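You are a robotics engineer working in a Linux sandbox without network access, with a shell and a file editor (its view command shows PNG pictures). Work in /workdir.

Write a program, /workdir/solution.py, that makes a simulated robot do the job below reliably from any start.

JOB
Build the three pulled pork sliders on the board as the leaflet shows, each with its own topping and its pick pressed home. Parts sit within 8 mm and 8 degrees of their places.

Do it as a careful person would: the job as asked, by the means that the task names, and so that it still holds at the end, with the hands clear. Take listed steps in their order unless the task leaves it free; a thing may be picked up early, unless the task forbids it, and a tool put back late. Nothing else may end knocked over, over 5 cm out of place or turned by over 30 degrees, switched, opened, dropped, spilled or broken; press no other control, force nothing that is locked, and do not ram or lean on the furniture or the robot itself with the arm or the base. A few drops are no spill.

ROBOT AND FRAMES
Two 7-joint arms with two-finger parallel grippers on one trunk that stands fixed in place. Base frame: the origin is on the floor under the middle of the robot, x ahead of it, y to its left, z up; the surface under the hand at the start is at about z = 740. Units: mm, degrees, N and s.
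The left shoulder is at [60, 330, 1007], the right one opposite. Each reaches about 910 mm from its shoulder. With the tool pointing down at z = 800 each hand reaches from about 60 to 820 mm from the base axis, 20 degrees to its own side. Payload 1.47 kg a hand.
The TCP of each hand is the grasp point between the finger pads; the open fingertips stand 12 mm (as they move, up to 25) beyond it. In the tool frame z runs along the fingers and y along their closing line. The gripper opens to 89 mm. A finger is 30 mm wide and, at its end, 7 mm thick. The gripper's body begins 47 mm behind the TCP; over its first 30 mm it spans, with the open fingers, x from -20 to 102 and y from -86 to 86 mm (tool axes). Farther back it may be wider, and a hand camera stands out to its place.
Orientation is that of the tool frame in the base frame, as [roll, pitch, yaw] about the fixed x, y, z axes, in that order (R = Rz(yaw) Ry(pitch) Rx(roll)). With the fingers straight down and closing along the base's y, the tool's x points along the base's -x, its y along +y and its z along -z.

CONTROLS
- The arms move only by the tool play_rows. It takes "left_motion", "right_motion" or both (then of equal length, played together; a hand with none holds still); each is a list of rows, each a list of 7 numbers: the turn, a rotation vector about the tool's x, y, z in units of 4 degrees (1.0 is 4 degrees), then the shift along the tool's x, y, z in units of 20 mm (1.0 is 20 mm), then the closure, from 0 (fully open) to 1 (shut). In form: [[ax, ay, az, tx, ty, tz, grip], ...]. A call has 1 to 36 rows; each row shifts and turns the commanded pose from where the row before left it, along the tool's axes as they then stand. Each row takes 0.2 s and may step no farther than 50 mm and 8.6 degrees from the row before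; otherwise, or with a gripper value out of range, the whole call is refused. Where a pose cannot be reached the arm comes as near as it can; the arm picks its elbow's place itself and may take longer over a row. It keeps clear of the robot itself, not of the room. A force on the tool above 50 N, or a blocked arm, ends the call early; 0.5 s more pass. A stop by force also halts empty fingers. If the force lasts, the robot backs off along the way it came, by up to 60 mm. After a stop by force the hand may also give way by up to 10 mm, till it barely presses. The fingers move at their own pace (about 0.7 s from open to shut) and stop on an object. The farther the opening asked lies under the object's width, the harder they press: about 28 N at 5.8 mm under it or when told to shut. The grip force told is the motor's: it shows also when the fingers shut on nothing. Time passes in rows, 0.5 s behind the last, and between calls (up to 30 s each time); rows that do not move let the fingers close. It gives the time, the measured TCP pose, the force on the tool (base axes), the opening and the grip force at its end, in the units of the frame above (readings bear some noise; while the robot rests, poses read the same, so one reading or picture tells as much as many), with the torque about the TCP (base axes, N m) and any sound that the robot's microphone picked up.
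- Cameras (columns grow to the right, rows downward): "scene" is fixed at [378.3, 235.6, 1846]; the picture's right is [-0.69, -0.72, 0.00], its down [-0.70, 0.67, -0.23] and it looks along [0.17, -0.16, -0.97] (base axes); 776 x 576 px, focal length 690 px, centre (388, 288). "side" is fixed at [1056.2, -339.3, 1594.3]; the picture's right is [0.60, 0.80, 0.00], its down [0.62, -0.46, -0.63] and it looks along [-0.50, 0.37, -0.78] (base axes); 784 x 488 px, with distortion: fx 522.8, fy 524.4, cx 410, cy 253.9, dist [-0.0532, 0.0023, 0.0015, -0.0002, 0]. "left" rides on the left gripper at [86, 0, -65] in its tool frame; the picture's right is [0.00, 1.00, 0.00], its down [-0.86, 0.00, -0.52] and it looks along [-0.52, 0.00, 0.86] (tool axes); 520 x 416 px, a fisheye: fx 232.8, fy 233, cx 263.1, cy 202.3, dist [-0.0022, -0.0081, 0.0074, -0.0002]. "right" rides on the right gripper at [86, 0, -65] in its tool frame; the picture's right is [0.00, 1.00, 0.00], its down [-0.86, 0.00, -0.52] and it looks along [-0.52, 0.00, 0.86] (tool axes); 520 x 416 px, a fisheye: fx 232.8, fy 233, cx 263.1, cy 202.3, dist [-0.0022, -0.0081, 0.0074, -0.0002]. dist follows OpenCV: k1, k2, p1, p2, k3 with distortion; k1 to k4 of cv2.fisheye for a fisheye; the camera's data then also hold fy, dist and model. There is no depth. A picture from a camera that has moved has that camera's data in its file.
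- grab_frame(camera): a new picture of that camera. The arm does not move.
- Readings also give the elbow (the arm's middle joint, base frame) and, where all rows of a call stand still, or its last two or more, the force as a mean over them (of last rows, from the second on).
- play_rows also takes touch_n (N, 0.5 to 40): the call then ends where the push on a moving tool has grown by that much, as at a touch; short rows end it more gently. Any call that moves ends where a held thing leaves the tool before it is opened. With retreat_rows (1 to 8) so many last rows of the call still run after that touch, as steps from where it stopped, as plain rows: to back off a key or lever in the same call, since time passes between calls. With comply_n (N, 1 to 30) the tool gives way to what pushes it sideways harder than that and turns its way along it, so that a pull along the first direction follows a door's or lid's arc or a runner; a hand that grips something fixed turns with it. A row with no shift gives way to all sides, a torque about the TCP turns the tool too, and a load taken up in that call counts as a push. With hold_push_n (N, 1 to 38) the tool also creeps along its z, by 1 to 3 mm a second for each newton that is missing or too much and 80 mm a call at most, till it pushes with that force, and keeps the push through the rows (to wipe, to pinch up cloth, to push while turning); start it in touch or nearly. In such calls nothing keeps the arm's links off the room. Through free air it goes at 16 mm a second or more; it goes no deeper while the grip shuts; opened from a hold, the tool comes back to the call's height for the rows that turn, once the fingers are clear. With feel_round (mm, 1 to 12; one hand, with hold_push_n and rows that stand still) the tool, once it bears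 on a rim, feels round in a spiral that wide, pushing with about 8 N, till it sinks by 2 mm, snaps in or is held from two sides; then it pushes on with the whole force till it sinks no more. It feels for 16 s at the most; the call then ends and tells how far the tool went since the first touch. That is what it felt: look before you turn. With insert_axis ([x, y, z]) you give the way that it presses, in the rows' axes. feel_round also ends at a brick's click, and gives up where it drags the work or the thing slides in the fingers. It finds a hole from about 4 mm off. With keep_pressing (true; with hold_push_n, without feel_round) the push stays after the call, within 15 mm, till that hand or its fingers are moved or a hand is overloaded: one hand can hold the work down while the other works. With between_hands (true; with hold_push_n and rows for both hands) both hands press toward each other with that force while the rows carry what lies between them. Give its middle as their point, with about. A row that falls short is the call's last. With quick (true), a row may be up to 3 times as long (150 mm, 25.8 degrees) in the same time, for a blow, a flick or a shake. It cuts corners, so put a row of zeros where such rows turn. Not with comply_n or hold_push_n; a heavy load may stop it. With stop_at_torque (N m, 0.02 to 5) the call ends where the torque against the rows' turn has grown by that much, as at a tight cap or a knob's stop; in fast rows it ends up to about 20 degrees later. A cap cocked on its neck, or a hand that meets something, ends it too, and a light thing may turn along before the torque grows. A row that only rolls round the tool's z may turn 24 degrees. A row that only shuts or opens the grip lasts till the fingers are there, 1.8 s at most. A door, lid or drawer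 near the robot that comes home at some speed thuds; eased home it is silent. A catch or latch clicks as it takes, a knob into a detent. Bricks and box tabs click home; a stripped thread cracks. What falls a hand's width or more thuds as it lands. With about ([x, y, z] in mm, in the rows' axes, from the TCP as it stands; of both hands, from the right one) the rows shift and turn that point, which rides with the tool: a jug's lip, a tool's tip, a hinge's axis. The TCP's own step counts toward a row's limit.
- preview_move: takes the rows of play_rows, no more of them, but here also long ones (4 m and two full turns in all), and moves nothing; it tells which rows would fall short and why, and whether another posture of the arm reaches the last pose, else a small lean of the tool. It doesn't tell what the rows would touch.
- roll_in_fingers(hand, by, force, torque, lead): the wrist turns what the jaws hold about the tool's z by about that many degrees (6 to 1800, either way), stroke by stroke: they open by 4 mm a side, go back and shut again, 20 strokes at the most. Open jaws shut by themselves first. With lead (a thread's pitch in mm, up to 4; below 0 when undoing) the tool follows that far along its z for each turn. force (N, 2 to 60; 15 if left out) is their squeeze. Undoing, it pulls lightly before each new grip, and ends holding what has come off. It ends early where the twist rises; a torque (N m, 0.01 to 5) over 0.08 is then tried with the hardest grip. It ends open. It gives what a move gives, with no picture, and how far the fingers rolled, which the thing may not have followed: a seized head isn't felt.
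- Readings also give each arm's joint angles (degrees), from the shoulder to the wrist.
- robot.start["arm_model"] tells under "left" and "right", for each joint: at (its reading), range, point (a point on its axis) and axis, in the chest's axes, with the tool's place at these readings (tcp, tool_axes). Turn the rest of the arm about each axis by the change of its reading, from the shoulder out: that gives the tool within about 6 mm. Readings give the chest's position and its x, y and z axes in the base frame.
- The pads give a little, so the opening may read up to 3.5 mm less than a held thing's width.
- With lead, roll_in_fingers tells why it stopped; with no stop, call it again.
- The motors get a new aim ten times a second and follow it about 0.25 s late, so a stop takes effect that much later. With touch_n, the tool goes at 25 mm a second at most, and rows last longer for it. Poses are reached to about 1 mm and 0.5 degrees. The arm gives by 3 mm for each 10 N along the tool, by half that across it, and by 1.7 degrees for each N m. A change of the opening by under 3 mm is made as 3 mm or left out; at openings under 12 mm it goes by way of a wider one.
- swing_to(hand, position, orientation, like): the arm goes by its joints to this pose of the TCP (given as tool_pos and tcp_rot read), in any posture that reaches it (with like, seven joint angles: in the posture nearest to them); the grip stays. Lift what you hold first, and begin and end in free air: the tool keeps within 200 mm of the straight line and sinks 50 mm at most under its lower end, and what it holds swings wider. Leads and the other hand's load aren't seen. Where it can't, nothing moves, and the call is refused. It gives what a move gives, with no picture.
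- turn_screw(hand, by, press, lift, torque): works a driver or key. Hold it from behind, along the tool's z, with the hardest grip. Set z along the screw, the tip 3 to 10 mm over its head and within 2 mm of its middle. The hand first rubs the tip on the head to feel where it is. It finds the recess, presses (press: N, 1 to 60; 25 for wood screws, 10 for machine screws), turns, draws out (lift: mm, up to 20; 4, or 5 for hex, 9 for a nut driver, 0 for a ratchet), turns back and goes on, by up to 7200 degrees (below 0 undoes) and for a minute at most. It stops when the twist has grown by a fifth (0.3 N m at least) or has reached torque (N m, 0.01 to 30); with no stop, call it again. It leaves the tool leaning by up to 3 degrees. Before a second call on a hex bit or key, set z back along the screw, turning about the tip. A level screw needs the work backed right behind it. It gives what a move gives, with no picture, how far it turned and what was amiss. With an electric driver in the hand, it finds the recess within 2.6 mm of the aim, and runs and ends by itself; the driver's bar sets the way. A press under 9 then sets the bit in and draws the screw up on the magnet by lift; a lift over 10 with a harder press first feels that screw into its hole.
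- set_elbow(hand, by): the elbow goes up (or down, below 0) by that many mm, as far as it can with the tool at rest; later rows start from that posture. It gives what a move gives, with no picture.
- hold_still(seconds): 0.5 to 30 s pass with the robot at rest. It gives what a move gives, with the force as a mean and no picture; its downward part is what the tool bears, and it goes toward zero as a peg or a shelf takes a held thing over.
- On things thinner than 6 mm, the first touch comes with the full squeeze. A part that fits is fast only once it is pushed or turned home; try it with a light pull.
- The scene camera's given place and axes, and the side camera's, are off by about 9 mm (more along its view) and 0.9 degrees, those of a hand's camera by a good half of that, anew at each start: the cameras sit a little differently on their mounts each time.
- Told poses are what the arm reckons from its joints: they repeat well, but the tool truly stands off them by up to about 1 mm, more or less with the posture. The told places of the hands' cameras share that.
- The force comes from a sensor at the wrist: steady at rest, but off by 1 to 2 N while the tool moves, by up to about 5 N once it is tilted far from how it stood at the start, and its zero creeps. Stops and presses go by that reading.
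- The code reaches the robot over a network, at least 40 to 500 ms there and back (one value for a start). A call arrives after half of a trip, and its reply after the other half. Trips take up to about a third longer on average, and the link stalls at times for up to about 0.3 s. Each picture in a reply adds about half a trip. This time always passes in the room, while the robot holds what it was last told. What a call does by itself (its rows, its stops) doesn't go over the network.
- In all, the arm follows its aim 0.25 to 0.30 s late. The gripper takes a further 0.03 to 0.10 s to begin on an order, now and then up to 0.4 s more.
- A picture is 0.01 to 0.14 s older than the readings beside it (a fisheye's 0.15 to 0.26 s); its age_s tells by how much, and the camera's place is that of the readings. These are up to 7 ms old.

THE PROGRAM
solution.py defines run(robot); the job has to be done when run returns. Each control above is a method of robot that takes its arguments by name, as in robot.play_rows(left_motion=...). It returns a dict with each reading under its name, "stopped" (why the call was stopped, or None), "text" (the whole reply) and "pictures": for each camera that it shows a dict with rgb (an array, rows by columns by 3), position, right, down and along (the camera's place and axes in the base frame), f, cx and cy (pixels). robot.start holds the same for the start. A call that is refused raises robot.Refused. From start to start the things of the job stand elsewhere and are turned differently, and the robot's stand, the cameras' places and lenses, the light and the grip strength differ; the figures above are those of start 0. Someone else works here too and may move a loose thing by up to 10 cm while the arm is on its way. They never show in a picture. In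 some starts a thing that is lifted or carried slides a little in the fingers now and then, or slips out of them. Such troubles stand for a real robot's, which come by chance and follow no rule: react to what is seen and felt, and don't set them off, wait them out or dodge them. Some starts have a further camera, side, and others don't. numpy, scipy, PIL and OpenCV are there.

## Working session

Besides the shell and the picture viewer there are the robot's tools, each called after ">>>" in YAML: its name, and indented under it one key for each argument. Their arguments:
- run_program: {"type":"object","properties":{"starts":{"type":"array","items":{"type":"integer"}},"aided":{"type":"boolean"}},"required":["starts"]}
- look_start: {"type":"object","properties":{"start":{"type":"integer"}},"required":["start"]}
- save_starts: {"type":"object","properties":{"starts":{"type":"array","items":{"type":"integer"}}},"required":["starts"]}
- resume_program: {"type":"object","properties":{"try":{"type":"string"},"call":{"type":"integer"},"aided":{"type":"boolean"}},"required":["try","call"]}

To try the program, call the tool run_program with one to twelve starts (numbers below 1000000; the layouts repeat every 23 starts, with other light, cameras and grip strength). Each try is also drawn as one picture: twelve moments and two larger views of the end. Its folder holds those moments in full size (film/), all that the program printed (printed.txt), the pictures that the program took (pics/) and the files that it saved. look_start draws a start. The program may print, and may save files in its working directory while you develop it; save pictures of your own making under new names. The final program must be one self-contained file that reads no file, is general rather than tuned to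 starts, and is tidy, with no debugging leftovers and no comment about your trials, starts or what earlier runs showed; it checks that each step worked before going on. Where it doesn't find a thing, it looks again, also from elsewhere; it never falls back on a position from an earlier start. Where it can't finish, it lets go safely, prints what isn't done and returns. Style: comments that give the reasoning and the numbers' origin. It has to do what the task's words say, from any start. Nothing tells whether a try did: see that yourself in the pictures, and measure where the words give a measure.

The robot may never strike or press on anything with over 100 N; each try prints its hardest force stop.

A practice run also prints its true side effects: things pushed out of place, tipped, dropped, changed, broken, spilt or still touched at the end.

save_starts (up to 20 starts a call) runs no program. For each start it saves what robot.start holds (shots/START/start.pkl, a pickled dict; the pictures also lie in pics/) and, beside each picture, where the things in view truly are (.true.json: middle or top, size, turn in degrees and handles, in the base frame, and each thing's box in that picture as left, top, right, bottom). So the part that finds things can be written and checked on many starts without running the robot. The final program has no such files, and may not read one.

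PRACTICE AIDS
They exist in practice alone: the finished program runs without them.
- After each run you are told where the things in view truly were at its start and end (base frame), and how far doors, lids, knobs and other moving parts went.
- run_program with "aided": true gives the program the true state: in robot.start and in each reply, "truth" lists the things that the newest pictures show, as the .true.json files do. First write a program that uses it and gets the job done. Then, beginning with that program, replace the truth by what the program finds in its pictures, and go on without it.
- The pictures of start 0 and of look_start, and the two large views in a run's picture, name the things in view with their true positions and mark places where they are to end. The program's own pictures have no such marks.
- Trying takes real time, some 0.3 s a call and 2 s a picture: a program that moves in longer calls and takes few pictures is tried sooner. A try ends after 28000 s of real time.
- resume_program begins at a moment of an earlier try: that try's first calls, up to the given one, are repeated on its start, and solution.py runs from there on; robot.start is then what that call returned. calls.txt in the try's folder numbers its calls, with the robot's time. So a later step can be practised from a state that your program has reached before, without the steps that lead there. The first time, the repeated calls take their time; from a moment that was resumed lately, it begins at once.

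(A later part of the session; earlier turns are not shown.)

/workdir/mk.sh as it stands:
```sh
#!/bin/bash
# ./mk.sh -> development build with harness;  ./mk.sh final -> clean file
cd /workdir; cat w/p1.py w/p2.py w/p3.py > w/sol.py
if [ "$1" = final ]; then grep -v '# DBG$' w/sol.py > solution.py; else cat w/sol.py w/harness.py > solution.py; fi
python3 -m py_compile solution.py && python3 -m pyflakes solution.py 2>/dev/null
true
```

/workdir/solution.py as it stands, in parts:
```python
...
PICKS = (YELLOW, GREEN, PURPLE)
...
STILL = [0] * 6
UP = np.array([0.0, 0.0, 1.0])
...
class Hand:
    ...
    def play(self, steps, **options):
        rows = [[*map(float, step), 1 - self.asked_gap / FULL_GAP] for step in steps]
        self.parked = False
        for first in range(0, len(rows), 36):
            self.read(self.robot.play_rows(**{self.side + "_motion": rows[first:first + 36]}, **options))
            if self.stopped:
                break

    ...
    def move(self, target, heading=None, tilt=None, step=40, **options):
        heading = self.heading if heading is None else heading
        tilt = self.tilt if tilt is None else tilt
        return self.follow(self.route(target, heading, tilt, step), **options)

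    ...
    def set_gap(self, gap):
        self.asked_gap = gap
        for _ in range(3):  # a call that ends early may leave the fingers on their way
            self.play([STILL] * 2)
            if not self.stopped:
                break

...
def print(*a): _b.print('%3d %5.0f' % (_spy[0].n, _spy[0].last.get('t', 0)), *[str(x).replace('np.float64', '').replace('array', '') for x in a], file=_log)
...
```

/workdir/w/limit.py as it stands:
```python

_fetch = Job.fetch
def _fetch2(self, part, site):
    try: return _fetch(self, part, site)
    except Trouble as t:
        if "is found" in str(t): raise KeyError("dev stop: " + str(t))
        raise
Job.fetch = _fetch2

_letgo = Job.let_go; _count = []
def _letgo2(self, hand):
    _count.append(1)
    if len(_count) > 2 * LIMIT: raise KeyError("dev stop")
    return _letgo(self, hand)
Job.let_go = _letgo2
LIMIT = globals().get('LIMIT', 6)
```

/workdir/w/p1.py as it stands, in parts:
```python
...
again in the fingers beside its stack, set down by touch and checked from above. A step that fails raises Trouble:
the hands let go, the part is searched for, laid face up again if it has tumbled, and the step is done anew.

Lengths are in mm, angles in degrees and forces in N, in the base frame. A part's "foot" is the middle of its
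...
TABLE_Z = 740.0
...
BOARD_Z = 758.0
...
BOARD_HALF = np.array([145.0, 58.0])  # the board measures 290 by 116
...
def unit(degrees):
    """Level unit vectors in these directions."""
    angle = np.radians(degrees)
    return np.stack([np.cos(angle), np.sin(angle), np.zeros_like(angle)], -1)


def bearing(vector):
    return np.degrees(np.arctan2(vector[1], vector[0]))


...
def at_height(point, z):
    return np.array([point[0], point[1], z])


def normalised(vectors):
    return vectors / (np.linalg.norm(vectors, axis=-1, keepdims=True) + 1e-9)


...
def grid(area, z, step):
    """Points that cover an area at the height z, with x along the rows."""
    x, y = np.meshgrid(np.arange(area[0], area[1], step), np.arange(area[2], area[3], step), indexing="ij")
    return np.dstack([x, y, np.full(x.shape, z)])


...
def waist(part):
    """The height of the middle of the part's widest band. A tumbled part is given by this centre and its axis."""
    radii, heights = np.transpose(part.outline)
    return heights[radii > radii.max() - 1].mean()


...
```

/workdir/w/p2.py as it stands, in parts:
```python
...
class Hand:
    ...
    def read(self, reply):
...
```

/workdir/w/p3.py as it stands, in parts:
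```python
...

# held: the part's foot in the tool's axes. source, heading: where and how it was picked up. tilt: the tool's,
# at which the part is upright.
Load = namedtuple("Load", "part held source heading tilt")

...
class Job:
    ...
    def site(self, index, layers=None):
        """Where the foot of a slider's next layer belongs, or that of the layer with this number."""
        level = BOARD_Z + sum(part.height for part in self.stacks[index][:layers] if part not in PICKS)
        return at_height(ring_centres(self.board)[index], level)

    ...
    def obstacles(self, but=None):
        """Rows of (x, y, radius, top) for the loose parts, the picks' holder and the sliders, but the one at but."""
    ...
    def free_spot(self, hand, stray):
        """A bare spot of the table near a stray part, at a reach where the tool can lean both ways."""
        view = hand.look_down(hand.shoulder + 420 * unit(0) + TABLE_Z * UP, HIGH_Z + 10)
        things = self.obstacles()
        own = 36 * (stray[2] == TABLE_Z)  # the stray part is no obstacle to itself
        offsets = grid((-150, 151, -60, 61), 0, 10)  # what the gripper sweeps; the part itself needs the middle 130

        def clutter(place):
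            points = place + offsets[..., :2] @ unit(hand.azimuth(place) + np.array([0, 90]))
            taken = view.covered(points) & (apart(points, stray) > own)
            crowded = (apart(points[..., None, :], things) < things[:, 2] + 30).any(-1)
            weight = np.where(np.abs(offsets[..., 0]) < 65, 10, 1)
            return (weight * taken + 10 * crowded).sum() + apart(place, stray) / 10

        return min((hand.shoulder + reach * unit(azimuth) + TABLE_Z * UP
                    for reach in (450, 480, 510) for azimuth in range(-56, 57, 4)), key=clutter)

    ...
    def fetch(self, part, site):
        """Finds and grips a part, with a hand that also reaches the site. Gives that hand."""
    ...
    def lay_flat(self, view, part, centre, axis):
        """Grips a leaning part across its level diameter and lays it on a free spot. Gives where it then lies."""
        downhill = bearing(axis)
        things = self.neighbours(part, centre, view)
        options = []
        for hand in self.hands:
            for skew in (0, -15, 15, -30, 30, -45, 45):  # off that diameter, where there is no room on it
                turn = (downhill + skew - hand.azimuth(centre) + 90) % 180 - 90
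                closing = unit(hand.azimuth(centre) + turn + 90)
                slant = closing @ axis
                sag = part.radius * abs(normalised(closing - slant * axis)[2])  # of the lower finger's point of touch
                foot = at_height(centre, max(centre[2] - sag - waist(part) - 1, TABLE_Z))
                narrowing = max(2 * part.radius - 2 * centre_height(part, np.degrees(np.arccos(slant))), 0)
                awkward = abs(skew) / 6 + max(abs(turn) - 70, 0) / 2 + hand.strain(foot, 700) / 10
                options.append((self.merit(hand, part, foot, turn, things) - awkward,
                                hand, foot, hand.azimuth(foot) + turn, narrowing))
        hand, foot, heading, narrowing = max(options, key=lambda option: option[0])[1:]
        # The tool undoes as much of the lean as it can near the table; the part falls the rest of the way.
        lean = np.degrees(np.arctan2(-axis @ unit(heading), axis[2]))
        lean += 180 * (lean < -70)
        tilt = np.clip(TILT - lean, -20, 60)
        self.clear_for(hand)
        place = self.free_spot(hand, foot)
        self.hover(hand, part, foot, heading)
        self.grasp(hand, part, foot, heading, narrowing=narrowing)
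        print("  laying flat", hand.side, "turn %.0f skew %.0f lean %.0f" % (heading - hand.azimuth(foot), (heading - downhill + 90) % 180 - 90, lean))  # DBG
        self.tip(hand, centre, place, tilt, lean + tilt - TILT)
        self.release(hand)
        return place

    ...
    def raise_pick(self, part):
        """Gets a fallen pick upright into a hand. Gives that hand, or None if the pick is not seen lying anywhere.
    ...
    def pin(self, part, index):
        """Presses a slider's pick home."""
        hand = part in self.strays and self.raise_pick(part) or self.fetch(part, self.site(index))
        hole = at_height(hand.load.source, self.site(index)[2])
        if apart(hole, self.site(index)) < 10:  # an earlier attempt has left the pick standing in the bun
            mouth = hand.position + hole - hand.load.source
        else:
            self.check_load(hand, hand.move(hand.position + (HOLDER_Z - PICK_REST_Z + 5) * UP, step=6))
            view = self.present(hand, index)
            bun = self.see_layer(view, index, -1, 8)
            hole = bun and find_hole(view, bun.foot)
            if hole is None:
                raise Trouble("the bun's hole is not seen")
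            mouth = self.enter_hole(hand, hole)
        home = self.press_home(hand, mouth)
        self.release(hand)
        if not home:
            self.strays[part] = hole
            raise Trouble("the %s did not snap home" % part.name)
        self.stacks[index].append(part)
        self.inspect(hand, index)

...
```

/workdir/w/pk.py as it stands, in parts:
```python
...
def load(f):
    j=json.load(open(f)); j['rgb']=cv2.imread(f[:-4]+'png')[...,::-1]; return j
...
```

```bash
cd /workdir && cp w/p1.py w/old/p1_v4a.py && cp w/p2.py w/old/p2_v4a.py && cp w/p3.py w/old/p3_v4a.py && python3 - <<'EOF'
def sub(f, a, b):
    s = open(f).read()
    assert s.count(a) == 1, (f, a, s.count(a))
    open(f, 'w').write(s.replace(a, b))

sub('w/p1.py', '''the hands let go, the part is searched for, laid face up again if it has tumbled, and the step is done anew.
''', '''the hands let go, the part is searched for, and the step is done anew. Food that has tumbled is first laid face up
again; a pick that has fallen is laid out on the table and raised from there.
''')
sub('w/p3.py', '''# held: the part's foot in the tool's axes. source, heading: where and how it was picked up. tilt: the tool's,
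# at which the part is upright.
''', '''# held: the part's foot in the tool's axes. source, heading: where and how it was picked up.
# tilt: that of the tool at which the part is upright.
''')
sub('w/p3.py', '''                sag = part.radius * abs(normalised(closing - slant * axis)[2])  # of the lower finger's point of touch
                foot = at_height(centre, max(centre[2] - sag - waist(part) - 1, TABLE_Z))
''', '''                dip = part.radius * abs(normalised(closing - slant * axis)[2])  # of the lower finger's point of touch
                foot = at_height(centre, max(centre[2] - dip - waist(part) - 1, TABLE_Z))
''')
sub('w/p3.py', '''        things = self.obstacles()
        slab = grid((-131, 132, -44, 45), 0, 8).reshape(-1, 3)[:, :2] @ unit(self.board[2] + np.array([0, 90]))
        with_board = np.vstack([things, [(*self.board[:2] + offset[:2], 14, BOARD_Z) for offset in slab]])
        options = []
        for hand, (along, gap), tilt, heading in product(self.hands, ((0, 22), (31, 17), (47, 15)), (0, 15, 30, 50),
                                                         bearing(axis) + np.arange(0, 360, 10)):
''', '''        things = self.obstacles()
        # For a pick on the table the board is in the way too. It is filled with circles, whose radius rounds its corners.
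        length, width = BOARD_HALF - 14
        slab = grid((-length, length + 1, -width, width + 1), 0, 8).reshape(-1, 3)
        slab = slab[:, :2] @ unit(self.board[2] + np.array([0, 90]))
        with_board = np.vstack([things, [(*self.board[:2] + offset[:2], 14, BOARD_Z) for offset in slab]])
        grips = (0, 22), (31, 17), (47, 15)  # distance from the head's middle, and an opening with 4 or more to each side
        options = []
        for hand, (along, gap), tilt, heading in product(self.hands, grips, (0, 15, 30, 50),
                                                         bearing(axis) + np.arange(0, 360, 10)):
''')
sub('w/p3.py', '''        hand = part in self.strays and self.raise_pick(part) or self.fetch(part, self.site(index))
''', '''        hand = self.raise_pick(part) if part in self.strays else None
        hand = hand or self.fetch(part, self.site(index))
''')
EOF
./mk.sh final; awk 'length>120 {print FILENAME": "FNR": "length}' solution.py; grep -n "Falls\|For a pick on the table\|grips = " solution.py; cat w/harness.py | head -80
```

```text
solution.py: 1279: 122
solution.py: 1284: 122
1279:        # For a pick on the table the board is in the way too. It is filled with circles, whose radius rounds its corners.
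1284:        grips = (0, 22), (31, 17), (47, 15)  # distance from the head's middle, and an opening with 4 or more to each side


# ---- development harness
import pickle as _pickle, builtins as _b, traceback as _tb
_run = run
class _Spy:
    def __init__(s, r):
        s.r = r; s.start = r.start; s.Refused = r.Refused; s.data = []; s.last = r.start; s.n = 0; s.known = [dict(t) for t in r.start.get('truth', [])]
    def __getattr__(s, name):
        def call(**k):
            s.n += 1
            try: rep = getattr(s.r, name)(**k)
            except s.Refused as e: print('   !! refused', name, str(e)[:200]); raise
            if name == 'grab_frame':
                (cam, p), = rep['pictures'].items(); p = dict(p); p['rgb'] = cv2.imencode('.png', p['rgb'])[1]
                import sys; f = sys._getframe(1); tag = []
                while f and len(tag) < 4: tag.append(f.f_code.co_name); f = f.f_back
                h = [h for h in _job[0].hands if h.side == cam]
                s.data.append(dict(tag=tag, n=s.n, cam=cam, pic=p, truth=rep.get('truth', []), mount=h[0].mount if h else None, board=_job[0].board, stacks=[[q.name for q in st] for st in _job[0].stacks],
                                   state=dict(position=h[0].position, axes=h[0].axes, gap=h[0].gap, force=h[0].grip_force, joints=h[0].joints) if h else None))
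                for t in rep.get('truth', []):
                    same = [k for k in s.known if k['name'] == t['name']]
                    d = [np.linalg.norm(np.subtract(k['centre'], t['centre'])) for k in same]
                    if not d or min(d) > 2.5:
                        inhand = h and h[0].holds() and np.linalg.norm(t['centre'] - h[0].position) < 60
                        if d: print('   ~', 'held' if inhand else 'AT', t['name'], t['centre'], 'tilt', t['tilt'], 'pic', len(s.data) - 1)
                        if not inhand: s.known.append(t)
            elif name != 'preview_move':
                s.last = rep
                for l in rep['text'].split('\n'):
                    if (':' not in l[:22] or l.startswith('heard')) and 'allow' not in l: print('   >>', l[:75], *[(rep[h + '_finger_gap'], rep[h + '_finger_force'], rep[h + '_tool_pos']) for h in ('left', 'right') if h + '_motion' in k and 'stopped' in l])
            return rep
        return call
_job = []; _spy = []
_init = Job.__init__
def _init2(self, robot): _job.append(self); _init(self, robot)
Job.__init__ = _init2
_log = open("log.txt", "w", buffering=1)
def print(*a): _b.print('%3d %5.0f' % (_spy[0].n, _spy[0].last.get('t', 0)), *[str(x).replace('np.float64', '').replace('array', '') for x in a], file=_log)
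def run(robot):
    np.set_printoptions(precision=1, suppress=True, linewidth=200)
    _spy.append(_Spy(robot))
    try: _run(_spy[0])
    finally:
        _pickle.dump(_spy[0].data, open('data.pkl', 'wb'))
        print('mounts', [None if h.mount is None else [round(float(x), 2) for x in h.mount] for h in _job[0].hands])
        pass
```

```bash
cd /workdir && python3 - <<'EOF'
def sub(f, a, b):
    s = open(f).read()
    assert s.count(a) == 1, (f, a, s.count(a))
    open(f, 'w').write(s.replace(a, b))
sub('w/p3.py', '''        # For a pick on the table the board is in the way too. It is filled with circles, whose radius rounds its corners.
''', '''        # For a pick on the table the board is in the way too; it is filled with circles as round as its corners.
''')
sub('w/p3.py', '''  # distance from the head's middle, and an opening with 4 or more to each side
''', '''  # distance from the head's middle; an opening with 4 or more to each side
''')
EOF
./mk.sh final; awk 'length>120 {print FILENAME": "FNR": "length}' solution.py
cat > w/slip2.py <<'EOF'

# ---- development only: let picks fall while they are drawn out of the holder
_fetch0 = Job.fetch; _once = set()
def _fetch3(self, part, site):
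    hand = _fetch0(self, part, site)
    if part in PICKS and part not in _once:
        _once.add(part)
        up = HEIGHTS[(PICKS.index(part) + int(self.board[0])) % len(HEIGHTS)]
        hand.move(hand.position + up * UP, step=6)
        print('INJECT', part.name, 'after', up)
        gap = hand.asked_gap
        hand.set_gap(24); hand.play([STILL] * 3); 
        hand.move(hand.position + 40 * UP, step=10); hand.set_gap(gap)
    return hand
Job.fetch = _fetch3
EOF
./mk.sh; cat w/slip2.py >> solution.py; echo "HEIGHTS=(3, 12, 19, 27); LIMIT=9" >> solution.py; cat w/limit.py >> solution.py; python3 -m py_compile solution.py
```

```text
(no output)
```

>>> run_program:
  starts: [357,358,359,360]
  aided: true

```text
start 357: the program ran to its end; ended at 967 s after 565 calls; force stops 0; side effects: none; picture: runs/099_start357/film.png
truly, at the start (base frame, mm): slider board middle [559.0, 111.0, 749.0], turned -156.0 degrees; bun bottom middle [548.0, 463.0, 752.0], turned -68.0 degrees; pulled pork portion middle [667.0, -151.0, 753.0], turned -83.0 degrees; coleslaw portion middle [453.0, -193.0, 749.0], turned -85.0 degrees; bun top middle [635.0, 499.0, 757.0], turned -68.0 degrees; bun bottom middle [580.0, 385.0, 752.0], turned -68.0 degrees; pulled pork portion middle [678.0, -235.0, 753.0], turned -83.0 degrees; pickle slice middle [459.0, -271.0, 749.0], turned -85.0 degrees; bun top middle [667.0, 420.0, 757.0], turned -68.0 degrees; bun bottom middle [612.0, 306.0, 752.0], turned -68.0 degrees; pulled pork portion middle [689.0, -319.0, 753.0], turned -83.0 degrees; onion slice middle [447.0, -116.0, 749.0], turned -85.0 degrees; bun top middle [699.0, 341.0, 757.0], turned -68.0 degrees; yellow pick middle [768.0, 14.0, 777.0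], turned -98.0 degrees; green pick middle [761.0, -30.0, 777.0], turned -98.0 degrees; purple pick middle [774.0, 59.0, 777.0], turned -98.0 degrees
truly, at the end (base frame, mm): slider board middle [559.0, 111.0, 749.0], turned -156.0 degrees; bun bottom middle [478.0, 74.0, 766.0], turned -130.0 degrees; pulled pork portion middle [640.0, 147.0, 783.0], turned -61.0 degrees; coleslaw portion middle [640.0, 147.0, 797.0], turned -65.0 degrees; bun top middle [479.0, 75.0, 815.0], turned -114.0 degrees; bun bottom middle [558.0, 111.0, 766.0], turned -83.0 degrees; pulled pork portion middle [557.0, 111.0, 783.0], turned -49.0 degrees; pickle slice middle [559.0, 111.0, 796.0], turned -53.0 degrees; bun top middle [559.0, 112.0, 815.0], turned -102.0 degrees; bun bottom middle [639.0, 149.0, 766.0], turned -82.0 degrees; pulled pork portion middle [479.0, 74.0, 783.0], turned -38.0 degrees; onion slice middle [478.0, 74.0, 797.0], turned -70.0 degrees; bun top middle [642.0, 147.0, 815.0], turned -87.0 degrees; yellow pick middle [642.0, 147.0, 838.0], turned -98.0 degrees; green pick middle [559.0, 112.0, 837.0], turned -70.0 degrees; purple pick middle [479.0, 75.0, 838.0], turned -114.0 degrees

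start 358: the program ran to its end; ended at 821 s after 446 calls; force stops 0; side effects: none; picture: runs/099_start358/film.png
truly, at the start (base frame, mm): slider board middle [517.0, 80.0, 749.0], turned -162.0 degrees; bun bottom middle [512.0, 433.0, 752.0], turned -97.0 degrees; pulled pork portion middle [702.0, -231.0, 753.0], turned -69.0 degrees; coleslaw portion middle [527.0, -232.0, 749.0], turned -86.0 degrees; bun top middle [605.0, 421.0, 757.0], turned -97.0 degrees; bun bottom middle [501.0, 348.0, 752.0], turned -97.0 degrees; pulled pork portion middle [732.0, -311.0, 753.0], turned -69.0 degrees; pickle slice middle [533.0, -310.0, 749.0], turned -86.0 degrees; bun top middle [594.0, 337.0, 757.0], turned -97.0 degrees; bun bottom middle [490.0, 264.0, 752.0], turned -97.0 degrees; pulled pork portion middle [763.0, -390.0, 753.0], turned -69.0 degrees; onion slice middle [522.0, -154.0, 749.0], turned -86.0 degrees; bun top middle [584.0, 252.0, 757.0], turned -97.0 degrees; yellow pick middle [784.0, 140.0, 777.0], turned -59.0 degrees; green pick middle [808.0, 102.0, 777.0], turned -59.0 degrees; purple pick middle [761.0, 179.0, 777.0], turned -59.0 degrees
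truly, at the end (base frame, mm): slider board middle [517.0, 80.0, 749.0], turned -162.0 degrees; bun bottom middle [432.0, 53.0, 766.0], turned -146.0 degrees; pulled pork portion middle [600.0, 106.0, 783.0], turned -40.0 degrees; coleslaw portion middle [600.0, 107.0, 797.0], turned -59.0 degrees; bun top middle [431.0, 52.0, 815.0], turned -142.0 degrees; bun bottom middle [516.0, 80.0, 766.0], turned -118.0 degrees; pulled pork portion middle [517.0, 79.0, 783.0], turned -29.0 degrees; pickle slice middle [517.0, 79.0, 797.0], turned -47.0 degrees; bun top middle [517.0, 78.0, 815.0], turned -127.0 degrees; bun bottom middle [601.0, 108.0, 766.0], turned -111.0 degrees; pulled pork portion middle [432.0, 53.0, 783.0], turned -14.0 degrees; onion slice middle [433.0, 53.0, 797.0], turned -61.0 degrees; bun top middle [602.0, 106.0, 815.0], turned -111.0 degrees; yellow pick middle [602.0, 106.0, 838.0], turned -53.0 degrees; green pick middle [517.0, 78.0, 838.0], turned -73.0 degrees; purple pick middle [431.0, 52.0, 838.0], turned -82.0 degrees

start 359: the program ran to its end; ended at 721 s after 460 calls; force stops 0; side effects: none; picture: runs/099_start359/film.png
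truly, at the start (base frame, mm): slider board middle [539.0, 40.0, 749.0], turned 20.0 degrees; bun bottom middle [663.0, 427.0, 752.0], turned -110.0 degrees; pulled pork portion middle [681.0, -236.0, 753.0], turned -79.0 degrees; coleslaw portion middle [520.0, -246.0, 749.0], turned -101.0 degrees; bun top middle [751.0, 395.0, 757.0], turned -110.0 degrees; bun bottom middle [634.0, 347.0, 752.0], turned -110.0 degrees; pulled pork portion middle [696.0, -320.0, 753.0], turned -79.0 degrees; pickle slice middle [506.0, -323.0, 749.0], turned -101.0 degrees; bun top middle [722.0, 315.0, 757.0], turned -110.0 degrees; bun bottom middle [605.0, 268.0, 752.0], turned -110.0 degrees; pulled pork portion middle [712.0, -404.0, 753.0], turned -79.0 degrees; onion slice middle [535.0, -169.0, 749.0], turned -101.0 degrees; bun top middle [694.0, 236.0, 757.0], turned -110.0 degrees; yellow pick middle [754.0, 54.0, 777.0], turned -85.0 degrees; green pick middle [758.0, 9.0, 777.0], turned -85.0 degrees; purple pick middle [750.0, 98.0, 777.0], turned -85.0 degrees
truly, at the end (base frame, mm): slider board middle [539.0, 40.0, 749.0], turned 20.0 degrees; bun bottom middle [456.0, 10.0, 766.0], turned -157.0 degrees; pulled pork portion middle [622.0, 71.0, 783.0], turned -52.0 degrees; coleslaw portion middle [624.0, 71.0, 797.0], turned -76.0 degrees; bun top middle [455.0, 8.0, 815.0], turned -159.0 degrees; bun bottom middle [539.0, 39.0, 766.0], turned -144.0 degrees; pulled pork portion middle [539.0, 39.0, 783.0], turned -42.0 degrees; pickle slice middle [539.0, 39.0, 796.0], turned -64.0 degrees; bun top middle [539.0, 38.0, 815.0], turned -139.0 degrees; bun bottom middle [620.0, 69.0, 766.0], turned -124.0 degrees; pulled pork portion middle [455.0,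 9.0, 783.0], turned -33.0 degrees; onion slice middle [456.0, 9.0, 797.0], turned -79.0 degrees; bun top middle [624.0, 68.0, 815.0], turned -126.0 degrees; yellow pick middle [624.0, 68.0, 838.0], turned -89.0 degrees; green pick middle [539.0, 38.0, 837.0], turned -95.0 degrees; purple pick middle [455.0, 8.0, 838.0], turned -103.0 degrees

start 360: the program ran to its end; ended at 779 s after 478 calls; force stops 0; side effects: none; picture: runs/099_start360/film.png
truly, at the start (base frame, mm): slider board middle [498.0, 22.0, 749.0], turned 37.0 degrees; bun bottom middle [575.0, 430.0, 752.0], turned -92.0 degrees; pulled pork portion middle [708.0, -202.0, 753.0], turned -85.0 degrees; coleslaw portion middle [525.0, -267.0, 749.0], turned -75.0 degrees; bun top middle [669.0, 427.0, 757.0], turned -92.0 degrees; bun bottom middle [572.0, 345.0, 752.0], turned -92.0 degrees; pulled pork portion middle [715.0, -286.0, 753.0], turned -85.0 degrees; pickle slice middle [545.0, -343.0, 749.0], turned -75.0 degrees; bun top middle [666.0, 342.0, 757.0], turned -92.0 degrees; bun bottom middle [569.0, 260.0, 752.0], turned -92.0 degrees; pulled pork portion middle [723.0, -371.0, 753.0], turned -85.0 degrees; onion slice middle [505.0, -192.0, 749.0], turned -75.0 degrees; bun top middle [663.0, 257.0, 757.0], turned -92.0 degrees; yellow pick middle [730.0, 40.0, 777.0], turned -99.0 degrees; green pick middle [723.0, -5.0, 777.0], turned -99.0 degrees; purple pick middle [736.0, 84.0, 777.0], turned -99.0 degrees
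truly, at the end (base frame, mm): slider board middle [498.0, 22.0, 749.0], turned 37.0 degrees; bun bottom middle [424.0, -31.0, 766.0], turned -147.0 degrees; pulled pork portion middle [568.0, 74.0, 783.0], turned -58.0 degrees; coleslaw portion middle [569.0, 75.0, 797.0], turned -45.0 degrees; bun top middle [427.0, -30.0, 815.0], turned -146.0 degrees; bun bottom middle [497.0, 22.0, 766.0], turned -130.0 degrees; pulled pork portion middle [496.0, 21.0, 783.0], turned -50.0 degrees; pickle slice middle [497.0, 22.0, 797.0], turned -20.0 degrees; bun top middle [498.0, 24.0, 815.0], turned -129.0 degrees; bun bottom middle [569.0, 74.0, 766.0], turned -110.0 degrees; pulled pork portion middle [427.0, -31.0, 783.0], turned -42.0 degrees; onion slice middle [427.0, -30.0, 797.0], turned -53.0 degrees; bun top middle [571.0, 77.0, 815.0], turned -110.0 degrees; yellow pick middle [571.0, 77.0, 838.0], turned -88.0 degrees; green pick middle [498.0, 24.0, 838.0], turned -80.0 degrees; purple pick middle [427.0, -30.0, 838.0], turned -125.0 degrees
```

```bash
cd /workdir && for s in 357 358 359 360; do echo == $s; grep -n "INJECT\|Setback\|tumbled\|stem\|laying\|AT .* pick\|found .* pick\|built\|Stopped" runs/099_start$s/log.txt | cut -c1-130; done
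```

```text
== 357
23: 82   135 Setback: the bun bottom slipped out of the fingers.
25: 95   155   tumbled [548.5 381.1 761.9] lean 16 towards 27 score 0.71
27:102   171   laying flat left turn 21 skew 0 lean -16
31:120   208   tumbled [493.7 600.8 752.1] lean 13 towards 109 score 0.76
102:291   485   found yellow pick [768.1  14.7 749.8] on 747.0 miss 0.3 swell -0.2 support 1.00
104:294   491 INJECT yellow pick after 19
105:302   502 Setback: the yellow pick slipped out of the fingers.
106:307   507   stem 0.82 0.25
107:307   507   stem 0.25 0.38
108:315   518   stem 0.79 0.21
109:315   518   tumbled [767.7  14.  799.4] lean 3 towards 2 score 0.41
110:317   530   stem 0.78 0.4
111:325   543   stem 0.8 0.2
112:325   543   tumbled [768.5  14.5 797.6] lean 3 towards -6 score 0.40
113:336   574   stem 0.81 0.31
114:344   583   stem 0.8 0.23
115:344   583   tumbled [767.8  14.2 800.9] lean 3 towards 9 score 0.43
116:349   595   found yellow pick [768.   14.5 749.8] on 747.0 miss 0.0 swell -0.2 support 1.00
132:370   629    ~ AT yellow pick [642.0, 147.0, 838.0] tilt 0 pic 99
134:376   640   found green pick [761.3 -30.3 748. ] on 747.0 miss 0.6 swell 0.1 support 1.00
136:379   646 INJECT green pick after 27
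137:387   657 Setback: the green pick slipped out of the fingers.
138:391   661   stem 0.79 0.18
139:393   667   stem 0.78 0.58
140:401   679   stem 0.79 0.21
141:401   679   tumbled [761.1 -30.5 797.9] lean 3 towards -18 score 0.40
142:412   709   stem 0.8 0.29
144:422   726   stem 0.8 0.19
145:422   726   tumbled [761.3 -30.2 799.3] lean 1 towards -142 score 0.39
147:443   765   found green pick [761.4 -30.6 747.3] on 747.0 miss 0.5 swell 0.1 support 1.00
165:467   802    ~ AT green pick [559.0, 112.0, 837.0] tilt 0 pic 124
168:474   816   found purple pick [774.4  59.2 747.5] on 747.0 miss 0.3 swell 0.3 support 1.00
170:477   822 INJECT purple pick after 12
171:485   832 Setback: the purple pick slipped out of the fingers.
172:490   838   stem 0.83 0.18
173:492   843   stem 0.78 0.49
174:500   856   stem 0.76 0.2
175:500   856   tumbled [774.1  59.5 800.1] lean 1 towards -42 score 0.40
176:510   878   stem 0.77 0.3
177:518   887   stem 0.8 0.19
178:518   887   tumbled [774.4  59.6 800.2] lean 3 towards 33 score 0.39
179:537   922   found purple pick [774.7  59.8 748.3] on 747.0 miss 0.2 swell 0.3 support 1.00
193:557   955    ~ AT purple pick [479.0, 75.0, 838.0] tilt 0 pic 149
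198:563   962 The three sliders are built.
== 358
89:242   446   found yellow pick [783.6 139.8 749. ] on 747.0 miss 0.1 swell 0.1 support 1.00
91:245   453 INJECT yellow pick after 27
92:253   466 Setback: the yellow pick slipped out of the fingers.
93:257   470   stem 0.83 0.22
94:265   481   stem 0.82 0.24
95:265   481   tumbled [783.7 138.9 800.2] lean 3 towards 18 score 0.45
96:270   495   found yellow pick [783.9 139.1 748. ] on 747.0 miss 0.1 swell -0.0 support 1.00
112:292   534    ~ AT yellow pick [602.0, 106.0, 838.0] tilt 0 pic 74
114:297   541   found green pick [806.4 101.2 748.5] on 747.0 miss 0.2 swell 0.2 support 1.00
116:300   548 INJECT green pick after 12
117:308   560 Setback: the green pick slipped out of the fingers.
118:313   566   stem 0.77 0.2
119:315   572   stem 0.78 0.33
120:323   587   stem 0.78 0.22
121:323   587   tumbled [805.9 101.2 798.9] lean 3 towards 119 score 0.41
122:333   613   stem 0.8 0.35
123:341   624   stem 0.77 0.22
124:341   624   tumbled [806.  101.4 799.8] lean 1 towards 70 score 0.41
126:361   669   found green pick [806.3 101.4 749.7] on 747.0 miss 0.1 swell 0.2 support 1.00
142:383   708    ~ AT green pick [517.0, 78.0, 838.0] tilt 0 pic 99
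144:388   716   found purple pick [759.9 178.3 748.3] on 747.0 miss 0.0 swell 0.5 support 1.00
146:391   722 INJECT purple pick after 12
147:399   735 Setback: the purple pick slipped out of the fingers.
148:404   740   stem 0.84 0.14
149:406   746   stem 0.81 0.37
150:414   760   stem 0.82 0.22
151:414   760   tumbled [759.8 178.8 800.5] lean 3 towards 48 score 0.42
152:419   772   found purple pick [760.  178.9 747.9] on 747.0 miss 0.2 swell 0.4 support 1.00
166:439   809    ~ AT purple pick [431.0, 52.0, 838.0] tilt 0 pic 111
171:445   816 The three sliders are built.
== 359
94:248   383   found yellow pick [751.2  51.  745. ] on 747.0 miss 0.3 swell 0.0 support 1.00
96:251   388 INJECT yellow pick after 3
97:259   399 Setback: the yellow pick slipped out of the fingers.
98:264   404   stem 0.82 0.26
99:272   412   stem 0.8 0.2
100:272   412   tumbled [752.   50.4 797.2] lean 3 towards -13 score 0.41
101:274   423   stem 0.72 0.37
102:282   436   stem 0.8 0.24
103:282   436   tumbled [751.4  51.  798.2] lean 5 towards 15 score 0.43
104:287   448   found yellow pick [751.5  49.7 749.4] on 747.0 miss 0.0 swell 0.0 support 1.00
121:310   482    ~ AT yellow pick [624.0, 68.0, 838.0] tilt 0 pic 79
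123:315   488   found green pick [755.2   5.3 746.2] on 747.0 miss 0.5 swell 0.0 support 1.00
125:318   493 INJECT green pick after 12
126:326   504 Setback: the green pick slipped out of the fingers.
127:331   508    ~ AT green pick [758.0, 6.0, 777.0] tilt 0 pic 82
128:331   508   stem 0.78 0.19
129:333   515   stem 0.73 0.38
130:341   527   stem 0.77 0.26
131:341   527   tumbled [754.5   3.3 798.4] lean 1 towards 93 score 0.45
132:346   540   found green pick [755.3   4.4 746.4] on 747.0 miss 0.9 swell 0.3 support 1.00
135:351   549    ~ AT purple pick [750.0, 95.0, 777.0] tilt 0 pic 90
150:369   574    ~ AT green pick [539.0, 38.0, 837.0] tilt 0 pic 91
152:374   580   found purple pick [747.2  93.  746.2] on 747.0 miss 0.4 swell 0.4 support 1.00
154:377   586 INJECT purple pick after 19
155:385   596 Setback: the purple pick slipped out of the fingers.
156:390   601   stem 0.84 0.21
157:392   607   stem 0.8 0.32
158:400   619   stem 0.78 0.21
159:400   619   tumbled [746.6  92.8 800.6] lean 5 towards 29 score 0.40
160:408   639   stem 0.7 0.43
161:416   648   stem 0.78 0.18
162:416   648   tumbled [747.   93.8 800.5] lean 3 towards -17 score 0.37
163:418   657   stem 0.79 0.33
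164:426   666   stem 0.8 0.22
165:426   666   tumbled [746.6  93.2 800.1] lean 3 towards 6 score 0.42
166:431   677   found purple pick [746.7  91.7 747.3] on 747.0 miss 0.9 swell 0.4 support 1.00
182:453   711    ~ AT purple pick [455.0, 8.0, 838.0] tilt 0 pic 115
187:459   717 The three sliders are built.
== 360
57:161   262 Setback: the pickle slipped out of the fingers.
60:176   281   tumbled [ 540.3 -234.3  751. ] lean 15 towards -45 score 0.79
98:270   429   found yellow pick [727.4  39.6 748.5] on 747.0 miss 0.2 swell 0.3 support 1.00
100:273   435 INJECT yellow pick after 27
101:281   445 Setback: the yellow pick slipped out of the fingers.
102:285   449   stem 0.84 0.24
103:293   458   stem 0.8 0.24
104:293   458   tumbled [726.7  40.  797.4] lean 3 towards -12 score 0.44
105:298   470   found yellow pick [726.6  39.2 747.1] on 747.0 miss 0.6 swell 0.3 support 1.00
122:320   502    ~ AT yellow pick [571.0, 77.0, 838.0] tilt 0 pic 79
124:326   514   found green pick [723.2  -4.4 748.5] on 747.0 miss 0.0 swell 0.2 support 1.00
126:329   520 INJECT green pick after 12
127:337   530 Setback: the green pick slipped out of the fingers.
128:342   535   stem 0.71 0.14
129:344   542   stem 0.8 0.37
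130:352   553   stem 0.76 0.22
131:352   553   tumbled [723.5  -3.5 798.7] lean 1 towards 7 score 0.41
132:355   568   stem 0.71 0.38
133:364   583   stem 0.56 0.23
134:364   583   tumbled [723.4  -4.8 799.7] lean 3 towards 23 score 0.36
135:371   600   stem 0.81 0.18
136:391   635   found green pick [723.1  -4.7 750.3] on 747.0 miss 0.2 swell 0.2 support 1.00
152:413   668    ~ AT green pick [498.0, 24.0, 838.0] tilt 0 pic 104
154:419   680   found purple pick [734.8  84.7 746.7] on 747.0 miss 0.5 swell 0.6 support 1.00
156:422   686 INJECT purple pick after 27
157:430   696 Setback: the purple pick slipped out of the fingers.
158:434   700   stem 0.83 0.17
159:436   706   stem 0.79 0.4
160:444   718   stem 0.79 0.24
161:444   718   tumbled [735.3  84.1 797.3] lean 3 towards 3 score 0.43
162:449   730   found purple pick [735.4  84.  747. ] on 747.0 miss 0.0 swell 0.7 support 1.00
177:470   763    ~ AT purple pick [427.0, -30.0, 838.0] tilt 0 pic 116
182:477   775 The three sliders are built.
```

View /workdir/runs/099_start357/film.png

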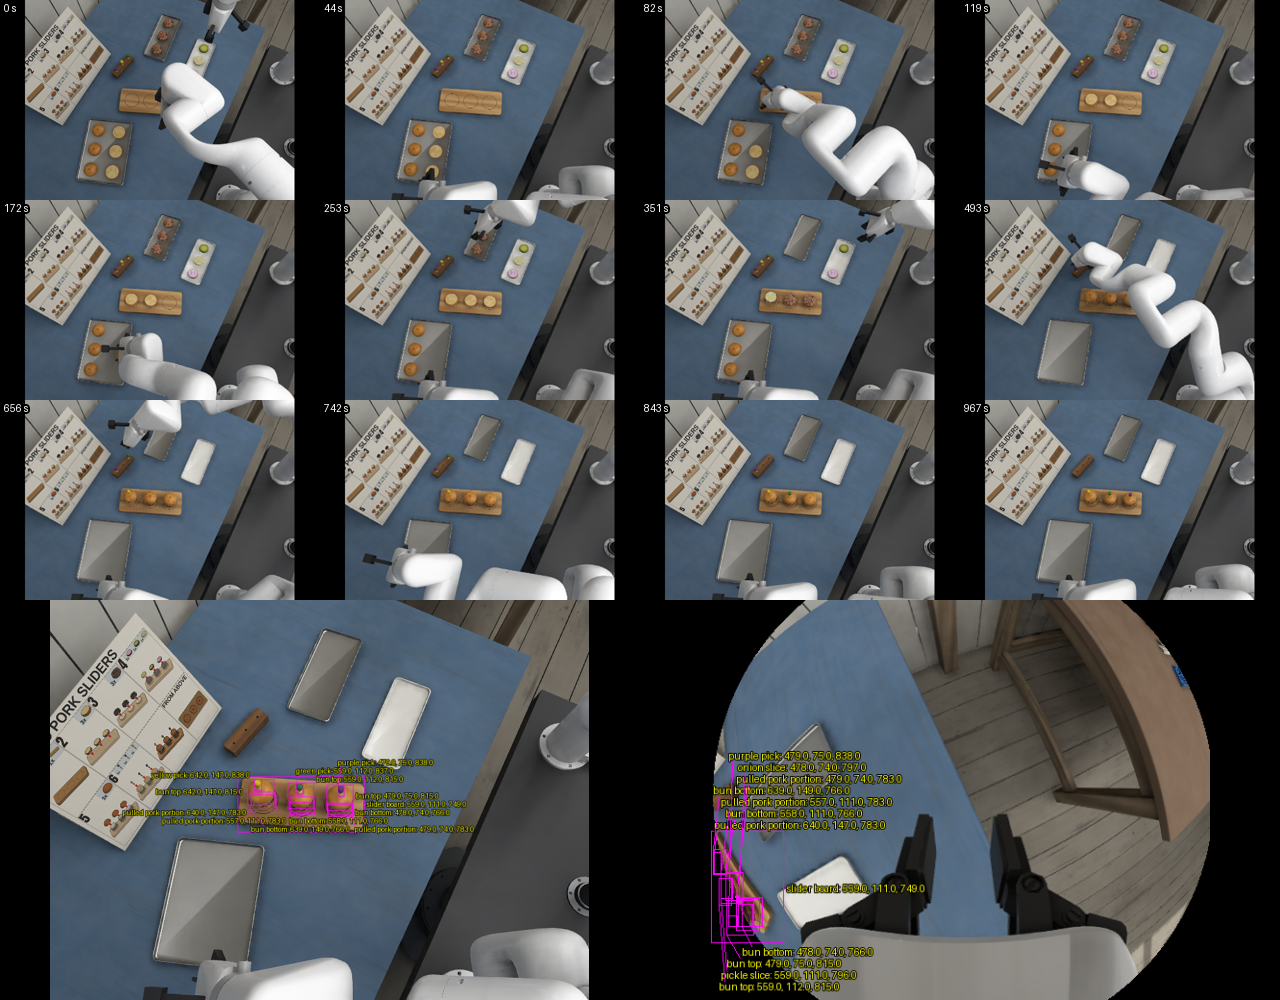

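View /workdir/start0/pics/000_scene.png

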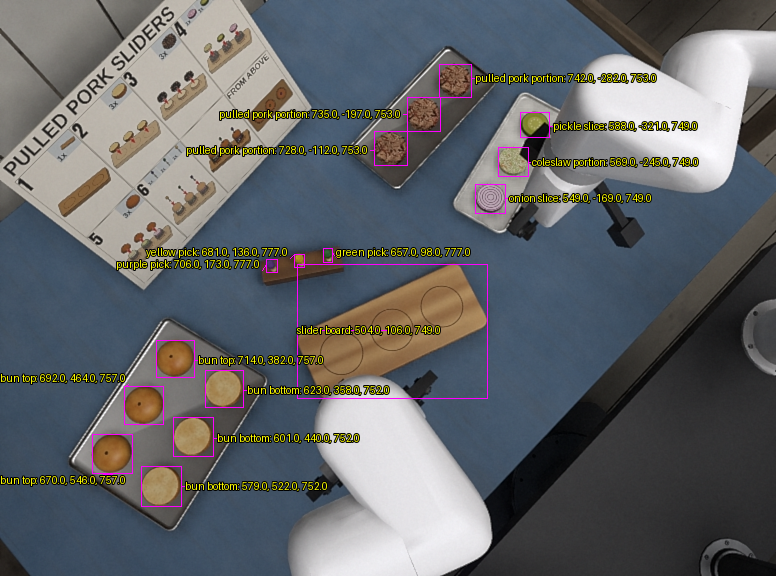

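```bash
cd /workdir && ls shots | tr '\n' ' '; ls shots/1 shots/1/pics | head -20; python3 - <<'EOF'
import cv2, numpy as np, glob, json, pickle
tiles=[]
for s in range(23):
    try: d=pickle.load(open(f'shots/{s}/start.pkl','rb'))
    except Exception as e: continue
    best=None
    for cam,p in d['pictures'].items():
        if cam not in('scene','side'): continue
        im=p['rgb']; 
        hsv=cv2.cvtColor(im,cv2.COLOR_RGB2HSV)
        tiles.append((s,cam,im.shape))
print(len(tiles), tiles[:4])
EOF
```

```text
0 1 10 11 12 13 14 15 16 17 18 19 2 20 200 201 202 203 204 205 206 207 208 209 21 210 211 212 213 214 215 216 217 218 219 22 220 221 222 223 224 225 226 227 228 229 230 231 232 233 234 235 236 237 238 239 240 241 242 243 244 245 246 247 248 249 250 251 252 253 254 255 256 257 258 259 3 307 308 323 332 336 337 338 339 340 341 342 343 344 345 347 348 349 35 350 351 352 353 354 355 4 5 6 7 8 9 shots/1:
pics
start.pkl

shots/1/pics:
000_left.json
000_left.png
000_left.true.json
000_right.json
000_right.png
000_right.true.json
000_scene.json
000_scene.png
000_scene.true.json
000_side.json
000_side.png
000_side.true.json
46 [(0, 'scene', (576, 776, 3)), (0, 'side', (488, 784, 3)), (1, 'scene', (576, 776, 3)), (1, 'side', (488, 784, 3))]
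```

```bash
cd /workdir && python3 - <<'EOF'
import cv2, numpy as np, pickle
tiles=[]
for s in range(23):
    d=pickle.load(open(f'shots/{s}/start.pkl','rb'))
    im=d['pictures']['scene']['rgb']
    t=cv2.resize(im[0:330,0:380,::-1],(304,264),interpolation=cv2.INTER_AREA).copy()
    cv2.putText(t,str(s),(270,255),0,0.6,(0,0,255),2)
    tiles.append(t)
tiles.append(tiles[0]*0)
cv2.imwrite('w/a.png',np.vstack([np.hstack(tiles[i:i+6]) for i in range(0,24,6)]))
EOF
```

```text
(no output)
```

View /workdir/w/a.png

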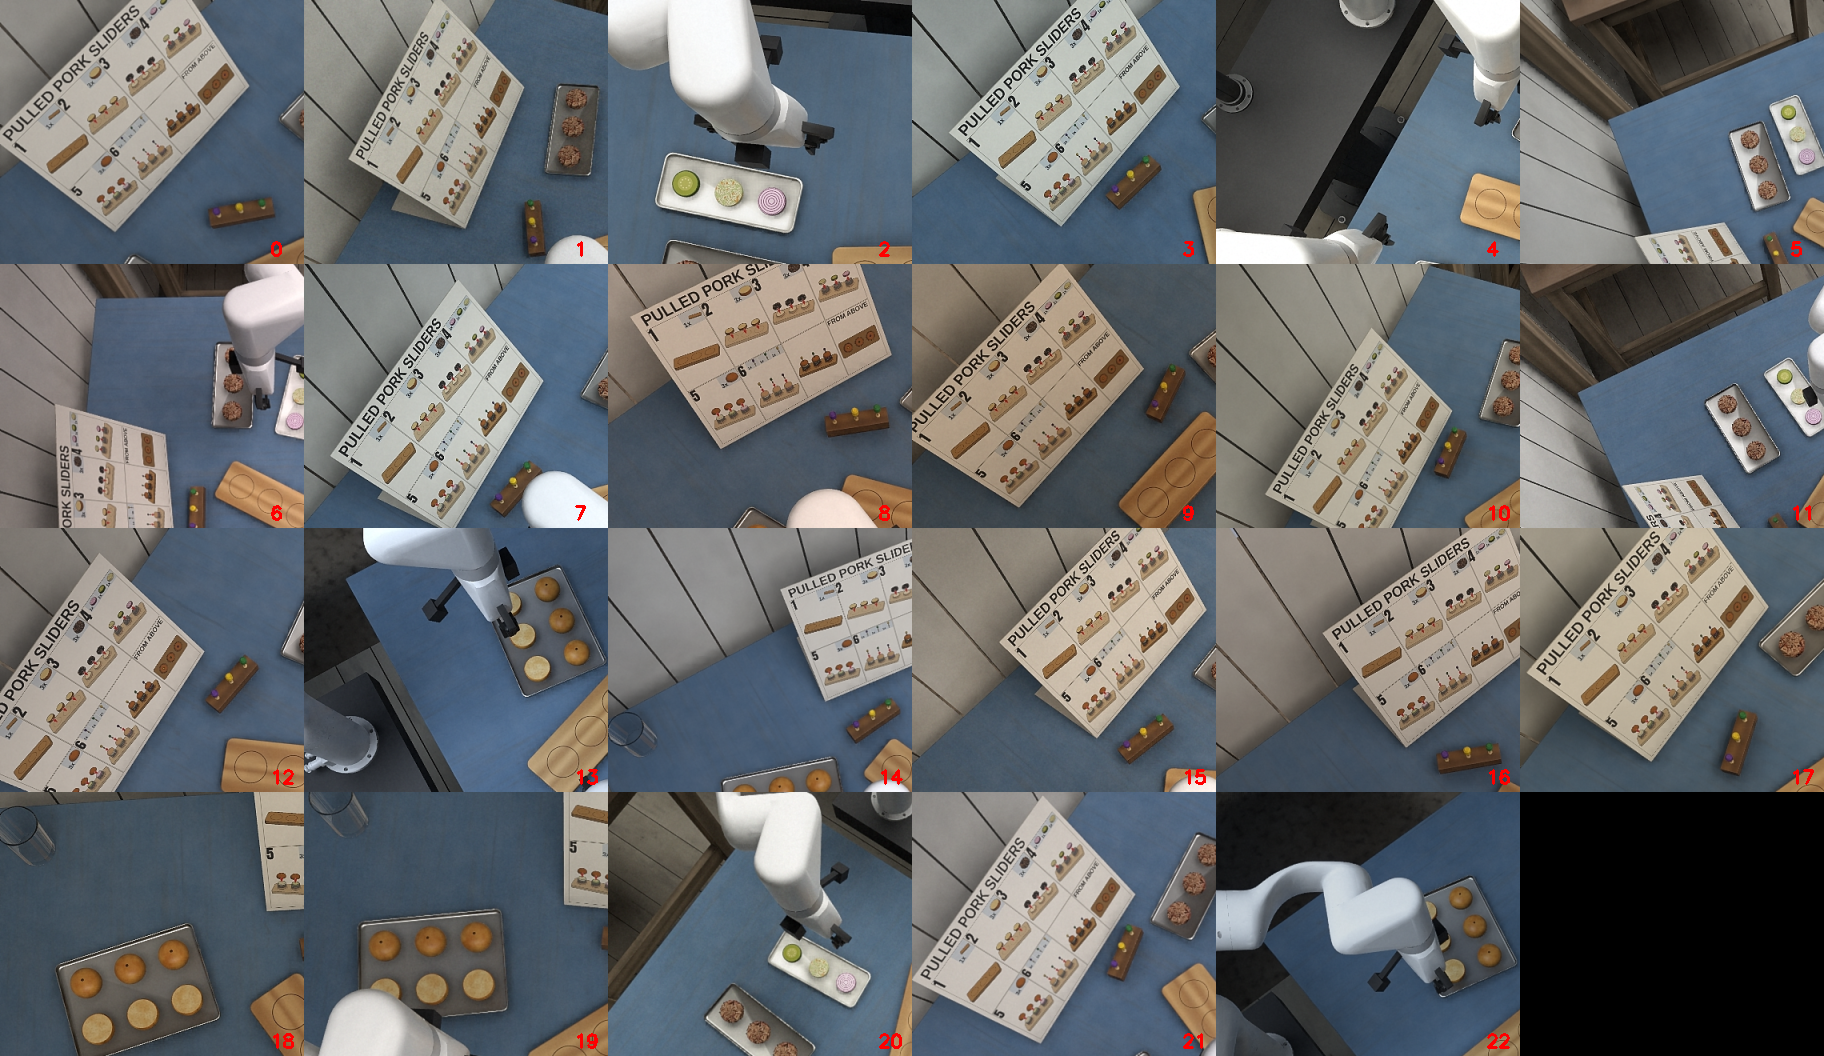

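```bash
cd /workdir && ./mk.sh final; cp solution.py w/final_v4.py; md5sum solution.py; awk 'length>120' solution.py | wc -l; grep -n "DBG\|print(" solution.py; wc -l solution.py
```

```text
3c10d0abec800773ce74da526c7352df  solution.py
0
836:                print("Looking again: %s." % trouble)
1466:                print("Setback: %s." % trouble)
1478:        print("The three sliders are built.")
1481:        print("Stopped: %s. Not done: %s." % (trouble, ", ".join(left) or "the last check"))
1487:            print("The %s hand is not parked: %s." % (hand.side, trouble))
1487 solution.py
```

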